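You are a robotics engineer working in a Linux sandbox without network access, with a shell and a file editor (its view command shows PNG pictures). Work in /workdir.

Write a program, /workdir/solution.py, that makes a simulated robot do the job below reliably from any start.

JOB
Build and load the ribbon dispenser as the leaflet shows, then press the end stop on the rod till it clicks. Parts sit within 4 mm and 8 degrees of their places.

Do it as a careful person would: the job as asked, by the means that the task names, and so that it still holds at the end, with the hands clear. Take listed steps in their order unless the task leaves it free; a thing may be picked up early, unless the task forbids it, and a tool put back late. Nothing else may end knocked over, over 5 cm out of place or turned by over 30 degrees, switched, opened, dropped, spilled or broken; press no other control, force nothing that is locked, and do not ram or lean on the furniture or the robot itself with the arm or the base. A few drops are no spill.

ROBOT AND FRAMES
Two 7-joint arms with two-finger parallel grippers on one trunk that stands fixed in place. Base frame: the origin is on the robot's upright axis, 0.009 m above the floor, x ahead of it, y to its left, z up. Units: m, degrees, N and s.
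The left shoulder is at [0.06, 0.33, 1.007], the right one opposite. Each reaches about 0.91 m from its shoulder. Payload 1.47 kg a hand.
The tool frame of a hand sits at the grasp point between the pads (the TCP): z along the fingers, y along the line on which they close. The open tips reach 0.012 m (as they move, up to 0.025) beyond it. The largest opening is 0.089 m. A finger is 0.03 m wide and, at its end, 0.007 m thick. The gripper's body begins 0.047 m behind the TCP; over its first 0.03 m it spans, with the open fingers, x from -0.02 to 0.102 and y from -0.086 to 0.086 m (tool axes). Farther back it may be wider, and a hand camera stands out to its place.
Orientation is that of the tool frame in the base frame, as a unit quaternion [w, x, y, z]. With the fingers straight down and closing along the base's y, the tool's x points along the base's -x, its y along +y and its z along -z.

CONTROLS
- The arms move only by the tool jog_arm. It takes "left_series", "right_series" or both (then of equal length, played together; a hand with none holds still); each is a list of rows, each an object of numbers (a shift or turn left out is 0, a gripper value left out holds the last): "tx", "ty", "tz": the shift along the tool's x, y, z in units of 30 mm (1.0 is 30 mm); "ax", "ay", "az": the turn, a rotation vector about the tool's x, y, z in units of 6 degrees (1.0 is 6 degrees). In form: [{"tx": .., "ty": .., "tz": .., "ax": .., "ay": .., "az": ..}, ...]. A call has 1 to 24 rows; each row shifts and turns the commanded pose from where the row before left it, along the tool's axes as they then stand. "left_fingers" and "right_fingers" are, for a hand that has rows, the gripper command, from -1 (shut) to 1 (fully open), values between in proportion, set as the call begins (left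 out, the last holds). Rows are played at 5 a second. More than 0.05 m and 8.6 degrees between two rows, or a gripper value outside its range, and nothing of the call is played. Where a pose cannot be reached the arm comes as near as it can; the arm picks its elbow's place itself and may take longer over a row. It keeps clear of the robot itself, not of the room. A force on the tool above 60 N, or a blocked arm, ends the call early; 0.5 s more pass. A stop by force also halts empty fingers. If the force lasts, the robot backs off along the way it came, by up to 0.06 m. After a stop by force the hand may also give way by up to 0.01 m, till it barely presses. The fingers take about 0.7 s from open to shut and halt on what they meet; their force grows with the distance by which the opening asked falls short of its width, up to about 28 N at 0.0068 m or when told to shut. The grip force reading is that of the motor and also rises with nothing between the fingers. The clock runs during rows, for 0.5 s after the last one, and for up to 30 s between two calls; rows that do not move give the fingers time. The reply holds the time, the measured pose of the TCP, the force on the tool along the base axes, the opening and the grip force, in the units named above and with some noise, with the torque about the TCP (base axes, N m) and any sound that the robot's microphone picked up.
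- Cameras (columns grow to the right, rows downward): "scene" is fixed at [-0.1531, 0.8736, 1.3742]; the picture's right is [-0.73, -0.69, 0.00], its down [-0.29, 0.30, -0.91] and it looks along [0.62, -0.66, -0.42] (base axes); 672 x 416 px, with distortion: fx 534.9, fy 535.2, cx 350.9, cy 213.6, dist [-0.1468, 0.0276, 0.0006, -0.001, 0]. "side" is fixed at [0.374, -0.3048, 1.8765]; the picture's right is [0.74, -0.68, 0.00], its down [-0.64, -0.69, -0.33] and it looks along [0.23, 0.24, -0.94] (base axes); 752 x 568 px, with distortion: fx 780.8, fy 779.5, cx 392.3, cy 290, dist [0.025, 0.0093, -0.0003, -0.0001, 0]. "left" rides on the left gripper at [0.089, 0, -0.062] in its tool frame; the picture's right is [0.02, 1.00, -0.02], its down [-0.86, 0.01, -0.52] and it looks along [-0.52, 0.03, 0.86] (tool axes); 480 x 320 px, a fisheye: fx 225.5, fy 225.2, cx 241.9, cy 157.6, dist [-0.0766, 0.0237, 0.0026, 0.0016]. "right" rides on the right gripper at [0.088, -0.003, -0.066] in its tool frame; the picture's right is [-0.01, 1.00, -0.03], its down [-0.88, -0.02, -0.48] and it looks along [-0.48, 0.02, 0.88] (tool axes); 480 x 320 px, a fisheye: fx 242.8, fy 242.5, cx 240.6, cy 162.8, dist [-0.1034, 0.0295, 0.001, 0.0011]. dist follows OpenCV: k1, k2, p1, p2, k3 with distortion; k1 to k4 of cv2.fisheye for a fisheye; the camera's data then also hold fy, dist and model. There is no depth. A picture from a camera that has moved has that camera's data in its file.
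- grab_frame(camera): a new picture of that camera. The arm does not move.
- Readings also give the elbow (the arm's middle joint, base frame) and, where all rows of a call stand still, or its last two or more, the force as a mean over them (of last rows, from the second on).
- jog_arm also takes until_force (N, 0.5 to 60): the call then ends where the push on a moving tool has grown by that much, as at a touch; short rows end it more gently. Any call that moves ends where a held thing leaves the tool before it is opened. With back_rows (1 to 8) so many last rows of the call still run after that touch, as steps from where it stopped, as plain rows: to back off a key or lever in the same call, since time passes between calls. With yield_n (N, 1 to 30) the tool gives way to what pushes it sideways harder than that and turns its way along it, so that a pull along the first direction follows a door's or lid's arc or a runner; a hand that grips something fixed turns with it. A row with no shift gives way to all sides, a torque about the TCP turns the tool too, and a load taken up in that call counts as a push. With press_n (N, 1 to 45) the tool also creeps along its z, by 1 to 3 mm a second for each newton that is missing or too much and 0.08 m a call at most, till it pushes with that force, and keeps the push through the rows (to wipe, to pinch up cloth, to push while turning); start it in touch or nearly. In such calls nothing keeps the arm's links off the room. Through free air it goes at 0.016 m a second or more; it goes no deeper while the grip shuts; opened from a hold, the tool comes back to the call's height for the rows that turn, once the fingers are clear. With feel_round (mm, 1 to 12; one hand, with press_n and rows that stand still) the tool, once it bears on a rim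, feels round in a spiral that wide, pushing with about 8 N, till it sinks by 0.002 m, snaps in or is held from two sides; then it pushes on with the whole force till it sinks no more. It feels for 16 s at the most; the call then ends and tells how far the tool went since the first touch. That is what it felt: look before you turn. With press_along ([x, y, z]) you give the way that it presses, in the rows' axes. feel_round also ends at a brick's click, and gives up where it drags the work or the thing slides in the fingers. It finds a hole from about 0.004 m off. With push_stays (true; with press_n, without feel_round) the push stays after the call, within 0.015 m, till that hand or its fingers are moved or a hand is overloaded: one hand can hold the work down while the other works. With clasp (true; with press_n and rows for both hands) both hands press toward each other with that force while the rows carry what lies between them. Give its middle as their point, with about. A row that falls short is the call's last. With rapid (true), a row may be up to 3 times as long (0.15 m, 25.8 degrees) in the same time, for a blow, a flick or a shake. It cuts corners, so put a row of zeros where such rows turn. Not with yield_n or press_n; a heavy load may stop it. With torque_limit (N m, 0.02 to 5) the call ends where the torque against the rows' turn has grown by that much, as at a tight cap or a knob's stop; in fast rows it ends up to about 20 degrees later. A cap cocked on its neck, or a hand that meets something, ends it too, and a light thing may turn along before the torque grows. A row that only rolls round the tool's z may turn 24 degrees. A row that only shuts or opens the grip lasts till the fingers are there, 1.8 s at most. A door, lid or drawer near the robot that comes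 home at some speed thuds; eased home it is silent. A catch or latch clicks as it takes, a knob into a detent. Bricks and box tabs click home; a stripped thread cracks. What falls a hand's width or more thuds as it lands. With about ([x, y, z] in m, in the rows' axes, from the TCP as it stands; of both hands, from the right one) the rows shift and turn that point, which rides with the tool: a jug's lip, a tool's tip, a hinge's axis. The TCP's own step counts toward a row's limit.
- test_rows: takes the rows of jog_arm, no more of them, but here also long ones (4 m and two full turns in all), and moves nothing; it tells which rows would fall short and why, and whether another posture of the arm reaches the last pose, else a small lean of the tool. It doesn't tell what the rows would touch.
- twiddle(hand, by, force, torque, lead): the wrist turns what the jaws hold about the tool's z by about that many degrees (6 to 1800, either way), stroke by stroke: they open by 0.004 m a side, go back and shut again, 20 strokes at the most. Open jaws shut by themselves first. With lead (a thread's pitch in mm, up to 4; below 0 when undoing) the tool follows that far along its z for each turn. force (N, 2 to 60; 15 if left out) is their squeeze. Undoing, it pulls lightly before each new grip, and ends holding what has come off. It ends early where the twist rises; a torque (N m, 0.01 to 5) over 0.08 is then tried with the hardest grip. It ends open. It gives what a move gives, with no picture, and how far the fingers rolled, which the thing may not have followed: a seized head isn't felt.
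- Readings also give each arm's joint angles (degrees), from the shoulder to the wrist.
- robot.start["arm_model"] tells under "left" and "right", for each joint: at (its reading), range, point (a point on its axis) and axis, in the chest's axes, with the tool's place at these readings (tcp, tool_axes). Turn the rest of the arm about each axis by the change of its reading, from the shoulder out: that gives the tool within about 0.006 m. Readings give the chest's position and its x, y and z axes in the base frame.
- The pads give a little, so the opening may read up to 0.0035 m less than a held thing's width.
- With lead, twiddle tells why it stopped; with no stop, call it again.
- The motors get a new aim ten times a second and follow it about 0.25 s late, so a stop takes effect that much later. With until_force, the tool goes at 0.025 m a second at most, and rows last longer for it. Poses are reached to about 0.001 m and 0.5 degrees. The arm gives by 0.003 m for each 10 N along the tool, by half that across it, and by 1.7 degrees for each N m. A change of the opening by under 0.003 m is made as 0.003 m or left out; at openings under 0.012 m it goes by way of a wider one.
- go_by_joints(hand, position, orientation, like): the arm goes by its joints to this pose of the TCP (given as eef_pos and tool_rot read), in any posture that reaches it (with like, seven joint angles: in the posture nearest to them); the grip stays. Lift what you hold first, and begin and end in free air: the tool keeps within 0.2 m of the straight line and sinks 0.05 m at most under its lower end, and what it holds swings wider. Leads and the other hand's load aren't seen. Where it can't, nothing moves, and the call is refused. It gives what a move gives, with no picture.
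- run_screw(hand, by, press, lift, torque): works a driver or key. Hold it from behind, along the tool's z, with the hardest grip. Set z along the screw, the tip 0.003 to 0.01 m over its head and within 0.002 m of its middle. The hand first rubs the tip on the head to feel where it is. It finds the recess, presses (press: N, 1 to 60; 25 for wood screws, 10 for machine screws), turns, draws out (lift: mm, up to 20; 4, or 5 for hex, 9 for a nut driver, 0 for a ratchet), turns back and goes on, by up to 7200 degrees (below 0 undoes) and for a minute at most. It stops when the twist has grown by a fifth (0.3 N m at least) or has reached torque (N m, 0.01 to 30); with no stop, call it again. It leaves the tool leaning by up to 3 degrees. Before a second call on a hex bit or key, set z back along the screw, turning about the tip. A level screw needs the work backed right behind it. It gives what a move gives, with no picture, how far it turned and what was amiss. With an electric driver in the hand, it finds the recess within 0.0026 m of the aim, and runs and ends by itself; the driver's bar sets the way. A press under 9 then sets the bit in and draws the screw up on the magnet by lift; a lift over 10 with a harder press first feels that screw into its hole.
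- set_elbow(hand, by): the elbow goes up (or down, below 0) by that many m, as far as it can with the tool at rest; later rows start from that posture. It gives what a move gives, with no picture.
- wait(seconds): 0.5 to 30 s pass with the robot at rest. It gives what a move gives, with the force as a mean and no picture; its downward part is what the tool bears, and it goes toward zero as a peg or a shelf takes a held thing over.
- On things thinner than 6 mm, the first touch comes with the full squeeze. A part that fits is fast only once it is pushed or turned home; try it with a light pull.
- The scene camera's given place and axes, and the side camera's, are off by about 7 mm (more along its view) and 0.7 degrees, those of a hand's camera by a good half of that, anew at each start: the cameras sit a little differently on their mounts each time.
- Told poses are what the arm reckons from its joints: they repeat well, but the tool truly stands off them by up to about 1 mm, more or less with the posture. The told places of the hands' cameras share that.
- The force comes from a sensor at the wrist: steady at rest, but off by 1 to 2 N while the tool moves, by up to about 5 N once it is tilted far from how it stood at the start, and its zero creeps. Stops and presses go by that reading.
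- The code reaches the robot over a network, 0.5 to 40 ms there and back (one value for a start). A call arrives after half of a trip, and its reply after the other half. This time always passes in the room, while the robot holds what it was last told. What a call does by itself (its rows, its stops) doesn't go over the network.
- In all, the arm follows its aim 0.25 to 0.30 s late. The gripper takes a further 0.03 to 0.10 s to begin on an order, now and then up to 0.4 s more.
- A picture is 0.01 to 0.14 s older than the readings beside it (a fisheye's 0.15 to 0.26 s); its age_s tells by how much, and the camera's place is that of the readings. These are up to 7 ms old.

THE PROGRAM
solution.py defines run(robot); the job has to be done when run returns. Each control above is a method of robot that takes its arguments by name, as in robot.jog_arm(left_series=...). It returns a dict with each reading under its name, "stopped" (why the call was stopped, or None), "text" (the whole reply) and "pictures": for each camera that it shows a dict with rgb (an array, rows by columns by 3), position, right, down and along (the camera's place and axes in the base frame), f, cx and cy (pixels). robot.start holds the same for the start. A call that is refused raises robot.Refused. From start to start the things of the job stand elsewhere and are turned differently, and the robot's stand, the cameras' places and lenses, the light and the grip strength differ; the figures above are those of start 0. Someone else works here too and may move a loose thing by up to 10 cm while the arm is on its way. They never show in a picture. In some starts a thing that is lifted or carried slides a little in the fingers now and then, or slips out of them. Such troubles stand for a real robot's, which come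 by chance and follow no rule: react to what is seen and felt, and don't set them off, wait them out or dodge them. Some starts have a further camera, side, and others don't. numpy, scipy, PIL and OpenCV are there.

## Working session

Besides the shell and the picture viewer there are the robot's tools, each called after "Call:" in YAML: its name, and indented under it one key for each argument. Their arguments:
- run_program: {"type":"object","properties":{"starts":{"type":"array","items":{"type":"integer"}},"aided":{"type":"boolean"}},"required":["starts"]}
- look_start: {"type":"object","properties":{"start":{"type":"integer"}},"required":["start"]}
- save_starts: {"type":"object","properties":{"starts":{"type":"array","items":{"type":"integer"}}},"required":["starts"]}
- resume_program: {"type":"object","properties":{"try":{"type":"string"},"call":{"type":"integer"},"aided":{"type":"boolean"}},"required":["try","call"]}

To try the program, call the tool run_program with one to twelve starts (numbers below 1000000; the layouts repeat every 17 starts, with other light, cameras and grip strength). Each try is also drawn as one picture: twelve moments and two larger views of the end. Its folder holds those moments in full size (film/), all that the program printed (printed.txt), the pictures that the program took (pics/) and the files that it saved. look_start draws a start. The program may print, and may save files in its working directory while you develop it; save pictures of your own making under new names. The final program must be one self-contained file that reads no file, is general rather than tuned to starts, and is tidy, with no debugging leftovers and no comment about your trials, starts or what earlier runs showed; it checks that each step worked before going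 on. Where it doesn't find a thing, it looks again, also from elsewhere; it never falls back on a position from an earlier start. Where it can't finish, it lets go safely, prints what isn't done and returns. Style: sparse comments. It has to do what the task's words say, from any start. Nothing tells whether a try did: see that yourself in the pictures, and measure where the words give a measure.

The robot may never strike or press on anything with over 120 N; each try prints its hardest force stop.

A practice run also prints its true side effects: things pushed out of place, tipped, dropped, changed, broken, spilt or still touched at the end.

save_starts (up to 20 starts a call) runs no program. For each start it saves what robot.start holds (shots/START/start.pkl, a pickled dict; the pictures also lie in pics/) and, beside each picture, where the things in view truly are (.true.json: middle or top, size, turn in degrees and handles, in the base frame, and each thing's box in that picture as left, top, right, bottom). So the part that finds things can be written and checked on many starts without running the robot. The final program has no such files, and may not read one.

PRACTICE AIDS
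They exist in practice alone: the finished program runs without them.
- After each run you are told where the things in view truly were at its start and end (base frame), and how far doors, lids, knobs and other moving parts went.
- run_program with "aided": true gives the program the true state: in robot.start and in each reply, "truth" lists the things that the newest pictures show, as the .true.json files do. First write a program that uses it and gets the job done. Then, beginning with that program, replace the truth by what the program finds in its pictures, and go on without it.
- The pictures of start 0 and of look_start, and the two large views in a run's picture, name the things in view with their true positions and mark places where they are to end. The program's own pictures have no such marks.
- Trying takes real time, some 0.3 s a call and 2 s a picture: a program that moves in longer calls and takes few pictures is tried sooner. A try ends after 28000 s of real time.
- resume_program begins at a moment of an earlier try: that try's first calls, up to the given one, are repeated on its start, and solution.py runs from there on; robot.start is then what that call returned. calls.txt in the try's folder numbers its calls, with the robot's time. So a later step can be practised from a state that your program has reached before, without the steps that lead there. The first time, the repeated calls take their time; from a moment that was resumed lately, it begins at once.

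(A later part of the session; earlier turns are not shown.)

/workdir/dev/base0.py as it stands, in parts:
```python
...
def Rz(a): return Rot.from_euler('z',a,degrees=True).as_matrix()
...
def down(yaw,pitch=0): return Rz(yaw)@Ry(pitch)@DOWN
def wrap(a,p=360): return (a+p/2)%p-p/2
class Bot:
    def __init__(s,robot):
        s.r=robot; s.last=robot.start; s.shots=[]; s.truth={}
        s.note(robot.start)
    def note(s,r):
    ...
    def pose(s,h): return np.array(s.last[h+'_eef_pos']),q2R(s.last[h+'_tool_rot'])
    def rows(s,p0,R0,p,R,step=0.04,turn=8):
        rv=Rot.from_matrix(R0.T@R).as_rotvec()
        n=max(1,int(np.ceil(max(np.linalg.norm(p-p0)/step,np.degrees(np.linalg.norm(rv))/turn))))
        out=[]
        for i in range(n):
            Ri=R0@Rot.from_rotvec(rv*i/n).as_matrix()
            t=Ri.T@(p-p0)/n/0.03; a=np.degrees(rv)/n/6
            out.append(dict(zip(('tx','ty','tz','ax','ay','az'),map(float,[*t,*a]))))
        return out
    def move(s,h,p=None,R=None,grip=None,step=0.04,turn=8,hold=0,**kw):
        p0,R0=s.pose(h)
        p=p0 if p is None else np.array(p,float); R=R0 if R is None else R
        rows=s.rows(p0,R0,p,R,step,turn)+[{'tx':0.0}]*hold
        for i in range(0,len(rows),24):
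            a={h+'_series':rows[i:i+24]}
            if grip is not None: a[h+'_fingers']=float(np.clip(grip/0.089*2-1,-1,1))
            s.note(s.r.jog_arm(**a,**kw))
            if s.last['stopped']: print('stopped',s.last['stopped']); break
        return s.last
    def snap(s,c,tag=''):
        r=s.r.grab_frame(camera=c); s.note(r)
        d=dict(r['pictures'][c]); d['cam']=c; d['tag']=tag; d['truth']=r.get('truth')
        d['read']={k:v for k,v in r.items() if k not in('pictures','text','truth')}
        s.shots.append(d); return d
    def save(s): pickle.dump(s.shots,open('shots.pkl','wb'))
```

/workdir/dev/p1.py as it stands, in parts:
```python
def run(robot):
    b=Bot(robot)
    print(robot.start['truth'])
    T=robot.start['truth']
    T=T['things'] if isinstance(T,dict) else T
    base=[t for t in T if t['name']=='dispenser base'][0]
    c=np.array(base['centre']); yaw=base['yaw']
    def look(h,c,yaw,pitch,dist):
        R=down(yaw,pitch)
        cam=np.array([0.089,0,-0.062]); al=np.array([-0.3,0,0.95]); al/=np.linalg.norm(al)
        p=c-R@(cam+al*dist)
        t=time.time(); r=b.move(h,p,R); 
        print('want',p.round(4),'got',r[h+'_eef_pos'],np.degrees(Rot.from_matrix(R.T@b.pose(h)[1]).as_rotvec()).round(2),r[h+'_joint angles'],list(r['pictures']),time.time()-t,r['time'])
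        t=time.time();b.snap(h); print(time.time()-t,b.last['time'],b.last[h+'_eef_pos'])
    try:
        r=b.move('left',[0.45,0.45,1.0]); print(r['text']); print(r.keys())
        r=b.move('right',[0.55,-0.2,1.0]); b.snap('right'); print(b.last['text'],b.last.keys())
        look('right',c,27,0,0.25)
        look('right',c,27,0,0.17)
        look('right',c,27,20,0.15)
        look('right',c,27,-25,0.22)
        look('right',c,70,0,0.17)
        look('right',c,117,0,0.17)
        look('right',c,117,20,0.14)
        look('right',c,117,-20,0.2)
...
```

Call:
run_program:
  starts: [0]
  aided: true

```text
start 0: the program crashed; ended at 6 s after 3 calls; force stops 0; side effects: none; picture: runs/002_start0/film.png
truly, at the start (base frame, m): dispenser base middle [0.705, 0.038, 0.738], turned -153.0 degrees; green ribbon reel middle [0.593, 0.262, 0.741], turned 32.0 degrees; orange ribbon reel middle [0.652, 0.359, 0.741], turned 26.0 degrees; purple ribbon reel middle [0.565, 0.305, 0.74], turned -72.0 degrees; red ribbon reel middle [0.679, 0.316, 0.742], turned 83.0 degrees; blue ribbon reel middle [0.706, 0.273, 0.742], turned 88.0 degrees; yellow ribbon reel middle [0.62, 0.218, 0.74], turned -41.0 degrees; divider middle [0.771, -0.167, 0.735], turned 80.0 degrees; divider middle [0.758, -0.224, 0.735], turned 87.0 degrees; divider middle [0.761, -0.268, 0.735], turned 95.0 degrees; divider middle [0.748, -0.293, 0.735], turned 80.0 degrees; divider middle [0.731, -0.352, 0.735], turned 79.0 degrees; dispenser rod middle [0.682, -0.238, 0.73], turned -56.0 degrees; end stop middle [0.644, -0.166, 0.727], turned -10.0 degrees; reel tray middle [0.636, 0.289, 0.721], turned -58.0 degrees
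truly, at the end (base frame, m): dispenser base middle [0.705, 0.038, 0.738], turned -153.0 degrees; green ribbon reel middle [0.593, 0.262, 0.741], turned 32.0 degrees; orange ribbon reel middle [0.652, 0.359, 0.741], turned 26.0 degrees; purple ribbon reel middle [0.565, 0.305, 0.74], turned -72.0 degrees; red ribbon reel middle [0.679, 0.316, 0.742], turned 83.0 degrees; blue ribbon reel middle [0.706, 0.273, 0.742], turned 88.0 degrees; yellow ribbon reel middle [0.62, 0.218, 0.74], turned -41.0 degrees; divider middle [0.771, -0.167, 0.735], turned 80.0 degrees; divider middle [0.758, -0.224, 0.735], turned 87.0 degrees; divider middle [0.761, -0.268, 0.735], turned 95.0 degrees; divider middle [0.748, -0.293, 0.735], turned 80.0 degrees; divider middle [0.731, -0.352, 0.735], turned 79.0 degrees; dispenser rod middle [0.682, -0.238, 0.73], turned -56.0 degrees; end stop middle [0.644, -0.166, 0.727], turned -10.0 degrees; divider tray middle [0.696, -0.24, 0.72], turned -100.0 degrees; reel tray middle [0.636, 0.289, 0.721], turned -58.0 degrees
top_z': [0.715, 0.755]}, {'name': 'dispenser rod', 'centre': [0.682, -0.238, 0.73], 'size': [0.02, 0.02, 0.225], 'yaw': -56.0, 'tilt': 90, 'foot_top_z': [0.72, 0.741]}, {'name': 'end stop', 'centre': [0.644, -0.166, 0.727], 'size': [0.02, 0.02, 0.022], 'yaw': -10.0, 'tilt': 90, 'foot_top_z': [0.717, 0.738]}, {'name': 'reel tray', 'centre': [0.636, 0.289, 0.721], 'size': [0.176, 0.204, 0.021], 'yaw': -58.0, 'tilt': 0, 'foot_top_z': [0.711, 0.731]}]
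time: 2.2
left_eef_pos: [0.4497, 0.45, 1.0]
left_tool_rot: [-0.001, 0.001, 1.0, -0.001]
left_contact_force: [0.5, -0.9, -0.1]
left_torque: [0.12, 0.07, 0.0]
left_gripper_width: 0.0887
left_grasp_force: 0.1
left_joint angles: [52.9, -29.0, -59.3, 123.8, -25.6, 73.8, -175.4]
left_elbow: [0.0241, 0.4518, 1.2761]
right_eef_pos: [0.4431, -0.6768, 1.0081]
right_tool_rot: [0.0, 0.0, 1.0, 0.0]
right_contact_force: [0.1, 0.0, -0.2]
right_torque: [0.0, 0.0, 0.0]
right_gripper_width: 0.0887
right_grasp_force: 0.1
right_joint angles: [-22.4, 8.2, -21.2, 100.8, 3.1, 71.6, 135.6]
right_elbow: [0.136, -0.382, 1.2901]
left joints allow a turn about the tool's z of: [30.0, -360.0]
chest position: [0.0004, -0.0002, 1.0072]
chest axes: [[1.0, 0.0, -0.0001], [0.0, 1.0, 0.0001], [0.0001, -0.0001, 1.0]]
dict_keys(['stopped', 'text', 'time', 'left_eef_pos', 'left_tool_rot', 'left_contact_force', 'left_torque', 'left_gripper_width', 'left_grasp_force', 'left_joint angles', 'left_elbow', 'right_eef_pos', 'right_tool_rot', 'right_contact_force', 'right_torque', 'right_gripper_width', 'right_grasp_force', 'right_joint angles', 'right_elbow', "left joints allow a turn about the tool's z of", 'chest position', 'chest axes', 'truth', 'pictures'])
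taken dict_keys(['stopped', 'text', 'taken', 'truth', 'pictures'])
Traceback (most recent call last):
  File "solution.py", line 65, in run
    look('right',c,27,0,0.25)
    ~~~~^^^^^^^^^^^^^^^^^^^^^
  File "solution.py", line 59, in look
    t=time.time(); r=b.move(h,p,R);
                     ~~~~~~^^^^^^^
  File "solution.py", line 33, in move
    p0,R0=s.pose(h)
          ~~~~~~^^^
  File "solution.py", line 22, in pose
    def pose(s,h): return np.array(s.last[h+'_eef_pos']),q2R(s.last[h+'_tool_rot'])
                                   ~~~~~~^^^^^^^^^^^^^^
KeyError: 'right_eef_pos'
```

```bash
cd /workdir; ls runs/002_start0 runs/002_start0/*/; cat runs/002_start0/calls.txt | cut -c1-300; python3 - <<'E'
import pickle
for s in range(17):
    d=pickle.load(open(f'shots/{s}/start.pkl','rb'))
    print(s,d['left_eef_pos'],d['left_tool_rot'],d['left_joint angles'],'|',d['right_eef_pos'],d['right_joint angles'], d['pictures']['scene']['position'])
E
```

```text
runs/002_start0:
calls.txt
film
film.png
pics
printed.txt
shots.pkl
solution.py

runs/002_start0/film/:
00_0s.png
01_0s.png
02_0s.png
03_6s.png
04_6s.png
05_6s.png
06_6s.png
07_6s.png
08_6s.png
09_6s.png
10_6s.png
11_6s.png

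runs/002_start0/pics/:
000_left.json
000_left.png
000_right.json
000_right.png
000_scene.json
000_scene.png
000_side.json
000_side.png
004_right.json
004_right.png
1 2.2 s jog_arm
2 5.8 s jog_arm
3 5.9 s grab_frame
0 [0.4369, 0.1536, 1.0194] [-0.001, 0.0, 1.0, 0.0] [49.1, -12.8, -21.8, 120.8, -5.0, 71.2, -150.6] | [0.4425, -0.6766, 1.0084] [-22.4, 8.1, -21.2, 100.9, 3.1, 71.5, 135.6] [-0.1531  0.8736  1.3742]
1 [0.468, 0.2577, 0.9913] [0.001, 0.001, 1.0, 0.0] [91.3, -38.1, -66.1, 122.9, -35.3, 77.3, -140.6] | [0.4406, -0.6788, 1.0165] [-22.8, 8.0, -21.2, 99.7, 3.0, 72.9, 135.4] [0.3249 1.1244 1.2924]
2 [0.4458, 0.2692, 0.9804] [0.0, 0.0, 1.0, 0.0] [52.5, -20.6, -39.1, 130.5, -14.0, 66.4, -159.0] | [0.574, -0.1805, 0.9758] [-42.7, 29.3, 72.3, 99.0, -29.1, 73.5, -143.9] [-0.0901  0.9412  1.1723]
3 [0.4441, 0.2334, 1.0745] [0.0, 0.0, 1.0, 0.0] [72.6, -25.8, -46.6, 115.2, -18.5, 83.6, -148.9] | [0.4796, -0.6314, 1.0447] [-9.1, 8.2, -28.9, 95.5, 4.1, 77.3, 141.5] [ 0.0428 -0.8838  1.143 ]
4 [0.4712, 0.6421, 1.0205] [0.0, 0.0, 1.0, 0.0] [-10.7, 8.4, -28.6, 99.2, 4.2, 73.5, 139.8] | [0.6035, -0.2768, 0.9801] [-50.8, 32.0, 71.7, 95.5, -31.2, 75.7, -153.6] [ 0.3862 -0.9568  1.1525]
5 [0.4105, 0.2139, 1.0853] [0.0, 0.001, 1.0, 0.0] [81.8, -34.9, -45.8, 117.2, -24.3, 88.9, -137.9] | [0.4706, -0.643, 1.0585] [-11.1, 8.2, -28.6, 93.1, 4.0, 79.7, 139.8] [-0.0731 -0.7844  1.2661]
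6 [0.4531, 0.282, 1.0036] [0.001, 0.0, 1.0, -0.001] [87.3, -44.1, -61.8, 124.2, -38.2, 82.4, -140.0] | [0.475, -0.6369, 1.0273] [-9.9, 8.3, -28.7, 98.1, 4.1, 74.7, 140.6] [-0.1264  1.0301  1.2599]
7 [0.3856, 0.2562, 1.071] [0.001, 0.001, 1.0, 0.0] [70.7, -41.2, -40.0, 125.0, -25.1, 88.9, -141.1] | [0.4718, -0.6409, 0.9917] [-23.1, 8.3, -14.9, 103.1, 2.3, 68.9, 141.3] [0.1746 0.7688 1.0794]
8 [0.4679, 0.646, 0.9736] [0.0, -0.001, 1.0, 0.0] [-23.7, 8.9, -15.1, 105.4, 2.5, 66.0, 140.4] | [0.5593, -0.3271, 0.9875] [108.1, -45.0, -84.4, 104.6, -45.1, 83.6, -147.5] [ 0.2844 -0.8372  1.1667]
9 [0.5197, 0.565, 0.9852] [0.001, 0.0, 1.0, 0.0] [-0.9, 9.2, -28.2, 104.0, 4.7, 67.9, 149.5] | [0.4987, -0.3496, 1.0161] [86.3, -37.6, -70.4, 114.7, -35.6, 81.7, -153.5] [-0.0234 -0.8315  1.2332]
10 [0.4637, 0.4778, 1.0201] [-0.001, 0.0, 1.0, 0.0] [-50.8, -10.6, 28.4, 118.1, 5.2, 71.4, 155.5] | [0.5452, -0.5065, 0.9731] [-4.5, 9.0, -16.5, 105.4, 2.8, 65.9, 158.0] [-0.0725  0.8274  1.1665]
11 [0.4388, 0.1476, 1.0265] [0.0, 0.0, 1.0, 0.0] [48.4, -12.0, -20.6, 119.0, -4.5, 72.3, -150.5] | [0.4309, -0.2447, 1.055] [87.1, -40.9, -53.7, 119.7, -31.7, 87.7, -137.4] [ 0.329  -0.7999  1.2093]
12 [0.528, -0.0124, 0.9864] [0.0, 0.0, 1.0, 0.0] [19.2, 22.2, 21.3, 86.4, -8.2, 73.0, -138.6] | [0.4565, -0.4591, 1.0692] [-67.0, -17.1, 42.1, 112.7, 11.4, 80.3, 152.0] [ 0.0849 -0.8681  1.1532]
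13 [0.6238, 0.2214, 0.9696] [0.001, 0.0, 1.0, 0.0] [-11.5, 22.1, 27.3, 90.4, -10.6, 70.0, -162.3] | [0.4968, -0.3643, 0.9758] [-93.1, 42.6, 106.3, 119.4, -41.5, 78.7, -151.5] [ 0.0679 -1.1553  1.1422]
14 [0.3776, 0.5734, 1.0784] [-0.001, -0.001, 1.0, -0.001] [-41.1, -15.2, 3.1, 114.3, 0.8, 80.9, 141.9] | [0.3836, -0.2595, 1.0666] [62.9, -38.3, -36.0, 126.5, -21.4, 86.4, -145.4] [0.0621 0.8979 1.1801]
15 [0.5095, 0.5837, 0.9824] [0.001, 0.0, 1.0, -0.001] [-5.4, 9.1, -25.8, 104.3, 4.4, 67.4, 147.4] | [0.4263, -0.3716, 1.0248] [74.8, -53.2, -55.9, 125.2, -41.6, 91.1, -147.9] [ 0.0592 -0.8837  1.1858]
16 [0.5052, 0.206, 0.9872] [0.0, -0.001, 1.0, 0.0] [13.1, -2.1, 2.4, 116.0, 0.1, 66.1, -164.4] | [0.4423, -0.6767, 1.0131] [-22.5, 8.0, -21.2, 100.2, 3.0, 72.3, 135.6] [ 0.4866 -1.1182  1.1759]
```

View /workdir/runs/002_start0/film.png

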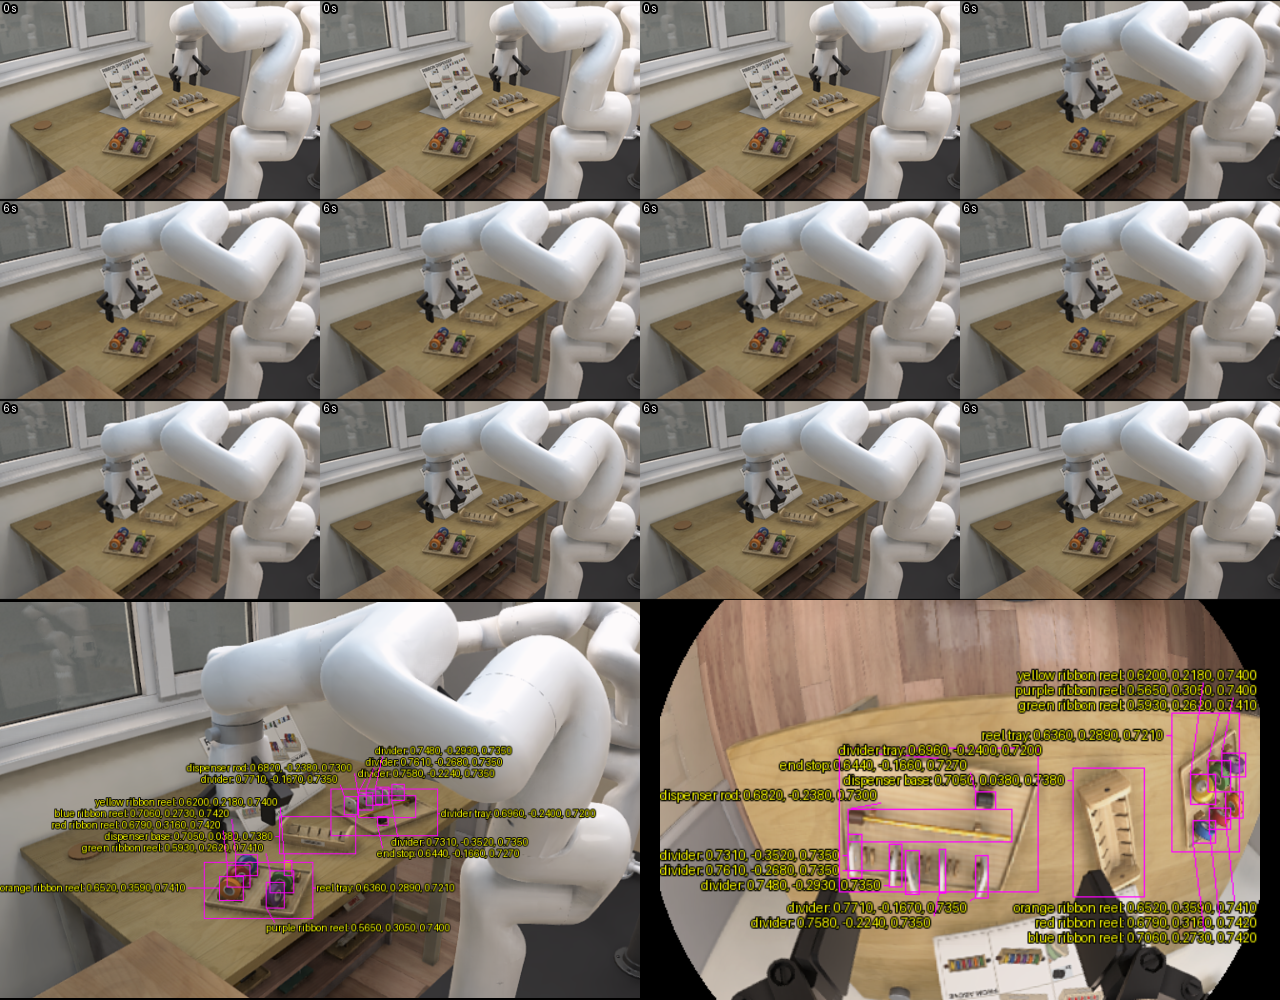

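```bash
cd /workdir; python3 - <<'E'
s=open('dev/base0.py').read()
s=s.replace("""        s.last=r
        if""","""        if 'time' in r: s.last=r
        if""")
a=s.index("    def rows(s"); b=s.index("    def move(s")
s=s[:a]+'''    def rows(s,h,p0,R0,p,R,step=0.04,turn=8):
        sy=0.33 if h=='left' else -0.33; sg=1 if h=='left' else -1
        az=lambda p:np.degrees(np.arctan2(p[1]-sy,p[0]-0.06))
        q=Rot.from_matrix(R0.T@R).as_quat(); tw=wrap(np.degrees(2*np.arctan2(q[2],q[3])))
        j7=s.last[h+'_joint angles'][6]
        w0=p0-0.15*R0[:,2]; w1=p-0.15*R[:,2]
        tw=min((tw-360,tw,tw+360),key=lambda t:max(abs(j7+sg*(-t-az(w1)+az(w0))),185)+abs(t)*1e-3)
        sw=Rot.from_matrix(R0.T@R@Rz(-tw)).as_rotvec()
        n=max(1,int(np.ceil(max(np.linalg.norm(p-p0)/step,np.hypot(tw,np.degrees(np.linalg.norm(sw)))/turn))))
        Rs=[R0@Rot.from_rotvec(sw*i/n).as_matrix()@Rz(tw*i/n) for i in range(n+1)]
        out=[]
        for i in range(n):
            t=Rs[i].T@(p-p0)/n/0.03; a=np.degrees(Rot.from_matrix(Rs[i].T@Rs[i+1]).as_rotvec())/6
            out.append(dict(zip(('tx','ty','tz','ax','ay','az'),map(float,[*t,*a]))))
        return out
'''+s[b:]
s=s.replace("s.rows(p0,","s.rows(h,p0,").replace("for k,v in r.items() if k not in","for k,v in s.last.items() if k not in")
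open('dev/base0.py','w').write(s)
s=open('dev/p1.py').read()
s=s.replace("    print(robot.start['truth'])\n","").replace("; print(r['text']); print(r.keys())","").replace("; print(b.last['text'],b.last.keys())","").replace("[0.45,0.45,1.0]","[0.40,0.55,1.05]")
s=s.replace("r=b.move(h,p,R);","r=b.move(h,p,R,hold=2);").replace("list(r['pictures']),time.time()-t,","").replace("; print(time.time()-t,b.last['time'],b.last[h+'_eef_pos'])","")
open('dev/p1.py','w').write(s)
E
cat dev/base0.py dev/p1.py > solution.py
```

```text
(no output)
```

Call:
run_program:
  starts: [0]
  aided: true

```text
start 0: the program ran to its end; ended at 75 s after 59 calls; force stops 0; side effects: none; picture: runs/003_start0/film.png
truly, at the start (base frame, m): dispenser base middle [0.705, 0.038, 0.738], turned -153.0 degrees; green ribbon reel middle [0.593, 0.262, 0.741], turned 32.0 degrees; orange ribbon reel middle [0.652, 0.359, 0.741], turned 26.0 degrees; purple ribbon reel middle [0.565, 0.305, 0.74], turned -72.0 degrees; red ribbon reel middle [0.679, 0.316, 0.742], turned 83.0 degrees; blue ribbon reel middle [0.706, 0.273, 0.742], turned 88.0 degrees; yellow ribbon reel middle [0.62, 0.218, 0.74], turned -41.0 degrees; divider middle [0.771, -0.167, 0.735], turned 80.0 degrees; divider middle [0.758, -0.224, 0.735], turned 87.0 degrees; divider middle [0.761, -0.268, 0.735], turned 95.0 degrees; divider middle [0.748, -0.293, 0.735], turned 80.0 degrees; divider middle [0.731, -0.352, 0.735], turned 79.0 degrees; dispenser rod middle [0.682, -0.238, 0.73], turned -56.0 degrees; end stop middle [0.644, -0.166, 0.727], turned -10.0 degrees; reel tray middle [0.636, 0.289, 0.721], turned -58.0 degrees
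truly, at the end (base frame, m): dispenser base middle [0.705, 0.038, 0.738], turned -153.0 degrees; green ribbon reel middle [0.593, 0.262, 0.741], turned 32.0 degrees; orange ribbon reel middle [0.652, 0.359, 0.741], turned 26.0 degrees; purple ribbon reel middle [0.565, 0.305, 0.74], turned -72.0 degrees; red ribbon reel middle [0.679, 0.316, 0.742], turned 83.0 degrees; blue ribbon reel middle [0.706, 0.273, 0.742], turned 88.0 degrees; yellow ribbon reel middle [0.62, 0.218, 0.74], turned -41.0 degrees; divider middle [0.771, -0.167, 0.735], turned 80.0 degrees; divider middle [0.758, -0.224, 0.735], turned 87.0 degrees; divider middle [0.761, -0.268, 0.735], turned 95.0 degrees; divider middle [0.748, -0.293, 0.735], turned 80.0 degrees; divider middle [0.731, -0.352, 0.735], turned 79.0 degrees; dispenser rod middle [0.682, -0.238, 0.73], turned -56.0 degrees; end stop middle [0.644, -0.166, 0.727], turned -10.0 degrees; divider tray middle [0.696, -0.24, 0.72], turned -100.0 degrees; dispenser leaflet middle [0.994, -0.024, 0.843], turned -75.0 degrees
, -172.2] 23.3
want [0.7664 0.0693 0.7992] got [0.6826, -0.0061, 0.9274] [ -1.02 -19.87   5.62] [25.6, 62.1, 7.4, 28.2, -6.6, 90.0, -172.2] 24.3
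want [0.6677 0.019  0.8816] got [0.6671, 0.019, 0.8815] [ 0.02  0.06 -0.14] [21.6, 34.7, 9.9, 92.9, -13.3, 28.4, -168.2] 26.1
want [0.7179 0.0735 0.8381] got [0.7019, 0.0564, 0.8506] [  7.9   -0.39 -90.97] [34.4, 75.7, -21.4, 18.6, 20.8, 79.8, 46.6] 33.6
want [0.6878 0.0717 0.8381] got [0.6983, 0.0567, 0.8489] [  6.29   2.19 -40.54] [33.7, 69.3, -8.6, 29.9, 7.9, 74.6, 51.8] 34.3
want [0.6739 0.099  0.7892] got [0.6954, 0.0602, 0.8443] [ 12.1  -15.79 -35.7 ] [34.7, 69.9, -9.8, 29.4, 7.5, 74.8, 56.1] 35.1
want [0.7127 0.0229 0.8688] got [0.6962, 0.0525, 0.8476] [  0.14  19.06 -31.55] [32.0, 73.6, -8.1, 21.6, 9.6, 79.7, 60.9] 36.1
want [0.7306 0.0511 0.8667] got [0.6965, 0.0516, 0.8488] [   3.9    -5.2  -112.98] [32.1, 73.5, -8.9, 21.7, 10.3, 79.8, 68.5] 37.1
want [0.7405 0.0251 0.8381] got [0.6952, 0.0518, 0.8475] [   3.37   -8.29 -175.96] [30.8, 66.8, -0.8, 34.1, 2.4, 73.5, 53.7] 39.2
want [0.7222 0.0043 0.8381] got [0.6991, 0.04, 0.8452] [ -1.54   5.19 109.24] [29.4, 70.1, 1.1, 28.2, 0.3, 77.3, 22.0] 40.8
want [0.6973 0.0531 0.8688] got [0.6979, 0.0397, 0.8466] [ 14.91  18.18 101.44] [29.9, 74.1, 1.2, 20.4, -1.2, 81.4, 15.3] 41.8
want [0.7187 0.038  0.9144] got [0.6978, 0.0391, 0.8498] [ -5.45   1.76 157.18] [29.8, 74.4, 1.9, 19.3, -1.9, 82.1, 7.7] 42.8
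want [ 0.7687 -0.25    0.9114] got [0.7626, -0.2297, 0.9071] [-0.46 -0.46 11.25] [5.5, 69.8, 16.8, 17.9, -15.4, 92.5, -158.2] 47.3
want [ 0.7958 -0.25    0.8256] got [0.7652, -0.2321, 0.8982] [ 0.   -0.46  9.98] [4.5, 66.2, 14.8, 26.3, -13.7, 87.8, -159.0] 48.1
want [ 0.7739 -0.2173  0.8351] got [0.7723, -0.2172, 0.8347] [ 0.21 -0.14  0.1 ] [10.0, 75.4, -6.4, 19.0, 6.2, 85.4, 128.0] 57.2
want [ 0.7542 -0.3347  0.8499] got [0.767, -0.2651, 0.8398] [ 0.89 11.47 11.67] [2.6, 87.7, 3.9, -4.1, 4.4, 94.8, 114.8] 58.2
want [ 0.6432 -0.1707  0.8419] got [0.7669, -0.2641, 0.8416] [ 0.91 11.63 11.67] [2.7, 87.4, 3.9, -4.0, 4.4, 94.9, 114.9] 58.9
want [ 0.6878 -0.166   0.808 ] got [0.7842, -0.2786, 0.8274] [  -2.07  -13.66 -154.56] [-0.9, 73.4, 8.2, 24.8, 2.1, 81.2, 25.9] 62.6
want [ 0.6432 -0.1613  0.8419] got [0.6436, -0.1611, 0.8425] [ 0.07 -0.1  -0.31] [8.9, 39.0, 18.7, 85.0, -34.0, 67.1, -59.9] 67.0
want [ 0.6577 -0.166   0.9034] got [0.6568, -0.1657, 0.9032] [ 0.   -0.23  0.23] [-14.4, 38.9, 41.6, 82.6, -26.7, 68.4, -149.2] 70.2
0.05 0.05 0.0
0.02 0.02 0.0
0.0 0.0 22.9
```

```bash
cd /workdir; head -5 runs/003_start0/printed.txt; cat > dev/kin.py <<'E'
import numpy as np,pickle
from scipy.spatial.transform import Rotation as Rot
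def fk(m,q):
    R=np.eye(3); t=np.zeros(3); P=[];A=[]
    for p,a,d in zip(np.array(m['point']),np.array(m['axis']),np.radians(np.array(q)-m['at'])):
        P.append(R@p+t); A.append(R@a)
        Ri=Rot.from_rotvec(a/np.linalg.norm(a)*d).as_matrix()
        t=t+R@(p-Ri@p); R=R@Ri
    return R@np.array(m['tcp'])+t,R@np.array(m['tool_axes']).T,np.array(P),np.array(A)
if __name__=='__main__':
  np.set_printoptions(precision=3,suppress=True)
  for s in (0,8):
    M=pickle.load(open(f'shots/{s}/start.pkl','rb'))['arm_model']
    for h in M:
        p,R,P,A=fk(M[h],np.zeros(7)); print(h,p,R.ravel()); print(np.c_[P,A])
E
python3 dev/kin.py | head -18
```

```text
want [0.7172 0.0442 0.9144] got [0.6819, -0.0064, 0.9313] [0.08 0.14 5.68] [25.4, 64.5, 10.3, 23.3, -9.3, 92.7, -171.9] 22.4
want [0.7387 0.0552 0.8381] got [0.6823, -0.0059, 0.9286] [0.11 0.03 5.68] [25.6, 62.1, 7.5, 28.1, -6.7, 90.1, -172.2] 23.3
want [0.7664 0.0693 0.7992] got [0.6826, -0.0061, 0.9274] [ -1.02 -19.87   5.62] [25.6, 62.1, 7.4, 28.2, -6.6, 90.0, -172.2] 24.3
want [0.6677 0.019  0.8816] got [0.6671, 0.019, 0.8815] [ 0.02  0.06 -0.14] [21.6, 34.7, 9.9, 92.9, -13.3, 28.4, -168.2] 26.1
want [0.7179 0.0735 0.8381] got [0.7019, 0.0564, 0.8506] [  7.9   -0.39 -90.97] [34.4, 75.7, -21.4, 18.6, 20.8, 79.8, 46.6] 33.6
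left [-0.041  0.33   0.882] [-1. -0.  0.  0. -1.  0.  0.  0.  1.]
[[ 0.06   0.33   0.     0.     0.    -1.   ]
 [ 0.06   0.33   0.     0.     1.     0.   ]
 [ 0.06   0.33   0.293 -0.    -0.    -1.   ]
 [ 0.113  0.33   0.293  0.     1.     0.   ]
 [ 0.035  0.33   0.635 -0.     0.    -1.   ]
 [ 0.035  0.33   0.635  0.     1.     0.   ]
 [-0.041  0.33   0.732 -0.    -0.    -1.   ]]
right [-0.041 -0.33   0.882] [-1.  0. -0. -0. -1. -0. -0. -0.  1.]
[[ 0.06  -0.33   0.     0.     0.     1.   ]
 [ 0.06  -0.33   0.    -0.     1.     0.   ]
 [ 0.06  -0.33   0.293  0.    -0.     1.   ]
 [ 0.113 -0.33   0.293 -0.     1.    -0.   ]
 [ 0.035 -0.33   0.636 -0.    -0.     1.   ]
 [ 0.035 -0.33   0.636 -0.     1.    -0.   ]
 [-0.041 -0.33   0.733 -0.    -0.     1.   ]]
left [-0.041  0.33   0.882] [-1.  0. -0. -0. -1.  0. -0.  0.  1.]
[[ 0.06   0.33   0.     0.     0.    -1.   ]
```

```bash
cd /workdir; cat >> dev/base0.py <<'E'
def tool(yaw,tilt=0): return down(yaw+180,tilt)
def things(b,name): return [t for t in b.rawtruth if t['name']==name]
def look(b,h,c,yaw,tilt,dist,tag=''):
    R=tool(yaw,tilt)
    cam=np.array([0.089,0,-0.062]); al=np.array([-0.5,0,0.866])
    p=np.array(c)-R@(cam+al*dist)
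    r=b.move(h,p,R,hold=2)
    print(len(b.shots),'want',p.round(3),'err',((r[h+'_eef_pos']-p)*1000).round(1),np.degrees(Rot.from_matrix(R.T@b.pose(h)[1]).as_rotvec()).round(1),np.round(r[h+'_joint angles']))
    return b.snap(h,tag)
E
cat > dev/p1.py <<'E'
def run(robot):
    b=Bot(robot)
    c=np.array(things(b,'dispenser base')[0]['centre'])
    e=np.array(things(b,'end stop')[0]['centre'])
    d=np.array(sorted([t['centre'] for t in things(b,'divider')],key=lambda c:-c[1]))
    rl=np.array([t['centre'] for t in b.rawtruth if 'ribbon' in t['name']])
    h='right'
    try:
        look(b,h,c,0,30,0.3)
        look(b,h,c,0,30,0.16)
        look(b,h,c+[0,0.05,0],0,30,0.15)
        look(b,h,c,0,60,0.17)
        look(b,h,c,0,75,0.22)
        look(b,h,c,45,60,0.2)
        look(b,h,c,85,65,0.22)
        look(b,h,c+[0,-0.08,0],90,70,0.19)
        look(b,h,c,90,30,0.17)
        look(b,h,e,45,30,0.25)
        look(b,h,e,70,65,0.17)
        look(b,h,e,0,30,0.15)
        look(b,h,e,-70,65,0.18)
        look(b,h,d[0],-60,65,0.2)
        look(b,h,d[2],0,30,0.25)
        look(b,h,d[2],0,30,0.16)
        look(b,h,d[4],60,65,0.19)
        look(b,h,[0.595,-0.42,0.743],0,30,0.15)
        look(b,h,[0.9,-0.2,0.8],0,60,0.25)
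        look(b,h,[0.595,-0.42,0.743],0,30,0.3)
        h='left'
        look(b,h,rl.mean(0),0,30,0.3)
        look(b,h,rl.mean(0),0,30,0.17)
        look(b,h,rl.mean(0),-50,60,0.2)
        look(b,h,rl.mean(0),0,30,0.3)
        for g in (0.05,0.02,0.0):
            r=b.move(h,grip=g,hold=3); b.snap(h)
    finally: b.save()
E
cat dev/base0.py dev/p1.py > solution.py
cat > dev/sheet.py <<'E'
import pickle,cv2,sys,numpy as np
S=pickle.load(open(sys.argv[1]+'/shots.pkl','rb')); k=float(sys.argv[2]); n=int(sys.argv[3])
ims=[]
for i in map(int,sys.argv[4:]):
    im=cv2.resize(S[i]['rgb'][:,:,::-1],(int(480*k),int(320*k)),interpolation=cv2.INTER_CUBIC)
    cv2.putText(im,f"{i} {S[i].get('tag','')}",(5,20),0,0.6,(0,0,255),2); ims.append(im)
while len(ims)%n: ims.append(ims[0]*0)
cv2.imwrite('v/a.png',np.vstack([np.hstack(ims[i:i+n]) for i in range(0,len(ims),n)]))
E
```

```text
(no output)
```

Call:
run_program:
  starts: [14]
  aided: true

```text
start 14: the program ran to its end; ended at 83 s after 58 calls; force stops 0; side effects: none; picture: runs/004_start14/film.png
truly, at the start (base frame, m): dispenser base middle [0.687, -0.045, 0.75], turned -91.0 degrees; blue ribbon reel middle [0.672, 0.118, 0.754], turned 179.0 degrees; orange ribbon reel middle [0.682, 0.224, 0.753], turned -76.0 degrees; yellow ribbon reel middle [0.788, 0.213, 0.754], turned -84.0 degrees; purple ribbon reel middle [0.783, 0.161, 0.754], turned 179.0 degrees; red ribbon reel middle [0.778, 0.108, 0.753], turned -119.0 degrees; green ribbon reel middle [0.677, 0.171, 0.754], turned 179.0 degrees; divider middle [0.67, -0.247, 0.748], turned 91.0 degrees; divider middle [0.649, -0.28, 0.748], turned 105.0 degrees; divider middle [0.671, -0.319, 0.748], turned 77.0 degrees; divider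 middle [0.669, -0.395, 0.748], turned 88.0 degrees; divider middle [0.674, -0.424, 0.748], turned 91.0 degrees; dispenser rod middle [0.595, -0.338, 0.743], turned -11.0 degrees; end stop middle [0.54, -0.272, 0.74], turned -179.0 degrees; divider tray middle [0.61, -0.337, 0.732], turned -89.0 degrees; note card middle [0.455, 0.838, 0.762], turned -7.0 degrees
truly, at the end (base frame, m): dispenser base middle [0.687, -0.045, 0.75], turned -91.0 degrees; blue ribbon reel middle [0.672, 0.118, 0.754], turned 179.0 degrees; orange ribbon reel middle [0.682, 0.224, 0.753], turned -76.0 degrees; yellow ribbon reel middle [0.788, 0.213, 0.754], turned -84.0 degrees; purple ribbon reel middle [0.783, 0.161, 0.754], turned 179.0 degrees; red ribbon reel middle [0.778, 0.108, 0.753], turned -119.0 degrees; green ribbon reel middle [0.677, 0.171, 0.754], turned 179.0 degrees; divider middle [0.67, -0.247, 0.748], turned 91.0 degrees; divider middle [0.649, -0.28, 0.748], turned 105.0 degrees; divider middle [0.672, -0.319, 0.748], turned 77.0 degrees; divider middle [0.669, -0.395, 0.748], turned 88.0 degrees; divider middle [0.674, -0.424, 0.748], turned 91.0 degrees; dispenser rod middle [0.595, -0.338, 0.743], turned -10.0 degrees; end stop middle [0.54, -0.272, 0.74], turned -179.0 degrees; reel tray middle [0.73, 0.166, 0.733], turned -96.0 degrees; divider tray middle [0.61, -0.337, 0.732], turned -89.0 degrees
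-0.3] [ 0.1 -0.1  0.1] [ 56.  21. -30. 106.  -8.  29.  36.]
1 want [ 0.641 -0.045  0.812] err [ 0.4 -0.4  0.2] [ 0.1 -0.1  0.1] [ 52.  36. -26. 110.  -5.  11.  39.]
2 want [0.641 0.005 0.802] err [-0.7  0.1 -0.4] [-0.2  0.1 -0.2] [ 56.  42. -27. 103.  -4.  15.  43.]
3 want [ 0.611 -0.045  0.789] err [ 0.6 -0.   1. ] [ 0.2 -0.3 -0. ] [ 89.  67. -58. 126.   8. -25.  64.]
4 want [ 0.568 -0.045  0.804] err [ 0.1  0.8 -0.6] [-0.1  0.2  0.1] [107.  88. -61. 132.  30. -28.  70.]
5 want [ 0.623 -0.109  0.815] err [ 0.  -0.6 -0.6] [ 0.1 -0.1  0.1] [ 56.  78. -68. 113. -34. -85.  64.]
6 want [ 0.678 -0.152  0.823] err [-0.2  0.1  1.1] [-0.2 -0.1 -0.4] [-54. 103.  87.  92. -44.  50. -71.]
7 want [ 0.687 -0.219  0.791] err [-0.3 -0.5 -0.2] [ 0.  -0.1  0.2] [-53. 103.  85.  76. -30.  64. -89.]
8 want [ 0.687 -0.091  0.822] err [-0.4  0.7  0.3] [-0.1  0.2 -0.1] [-32.  75.  73.  81. -46.  57. -56.]
9 want [ 0.507 -0.305  0.892] err [ 0.2 -0.6  0.2] [ 0.  -0.  -0.2] [-102.   50.   95.  144.  -51.   32.  -15.]
10 want [ 0.513 -0.346  0.772] err [0.1 0.2 0. ] [ 0.1 -0.  -0.2] [-105.   98.   70.  128.  -45.   44.  -78.]
11 want [ 0.494 -0.272  0.792] err [0.7 0.2 0.6] [ 0.  -0.2 -0. ] [ 11.  11.   7. 156.  34. -18. -18.]
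12 want [ 0.511 -0.192  0.781] err [-0.2  0.1 -0.6] [-0.2 -0.1  0.2] [ 51.  72. -12.  71. 134. -78. -39.]
13 want [ 0.622 -0.164  0.805] err [-16.7  -5.   -2.7] [-1.4 -0.1  0.5] [ 41.  89.  -7.  27. 124. -86. -63.]
14 want [ 0.625 -0.319  0.9  ] err [ 0.5  0.3 -0.2] [-0.1  0.2 -0.1] [ -17.   26.   28.   96.  151.  -32. -154.]
15 want [ 0.625 -0.319  0.81 ] err [-0.1  0.7 -0.1] [0.1 0.  0. ] [ -10.   32.   21.  103.  138.  -21. -139.]
16 want [ 0.629 -0.502  0.797] err [-0.9 14.2  1. ] [ -1.7  -3.5 -23. ] [-48.  98.  84.  24. 156. -78.  62.]
17 want [ 0.549 -0.42   0.795] err [-0.3 -0.4  0.2] [0.1 0.2 0.3] [-33.  24.  22. 117. 172. -11. 174.]
18 want [ 0.784 -0.2    0.908] err [-0.3  1.7 -1.1] [ 0.1  0.  -0.2] [ 70.  79. -79.  95. 126.  28. -55.]
19 want [ 0.549 -0.42   0.945] err [-1.1  0.1 -0.1] [-0.  -0.1  0.1] [  81.   56. -105.  135.   83.   60.  -65.]
20 want [0.684 0.166 0.955] err [-0.  -0.2  0.7] [0.1 0.3 0. ] [ -2.  18.  19. 108. -29.  29.  37.]
21 want [0.684 0.166 0.825] err [-0.5 -0.1 -0.3] [-0.1 -0.1 -0. ] [  7.  31.   7. 110. -44.  14.  53.]
22 want [0.672 0.235 0.819] err [-0.   0.2 -0.1] [ 0.1 -0.1  0.1] [-66.  81.  66. 115. -68.   6. -25.]
23 want [0.684 0.166 0.955] err [ 0.5  0.1 -0.2] [-0.  -0.2  0.1] [-31.  28.  54. 105. -52.  38.  51.]
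```

```bash
cd /workdir; python3 dev/sheet.py runs/004_start14 1.8 2 1 3 4 5 7 8; cp v/a.png v/b.png;  python3 dev/sheet.py runs/004_start14 1.8 2 10 12 13 15 17 18; cp v/a.png v/c.png; python3 dev/sheet.py runs/004_start14 1.8 2 20 22 25 26
```

```text
(no output)
```

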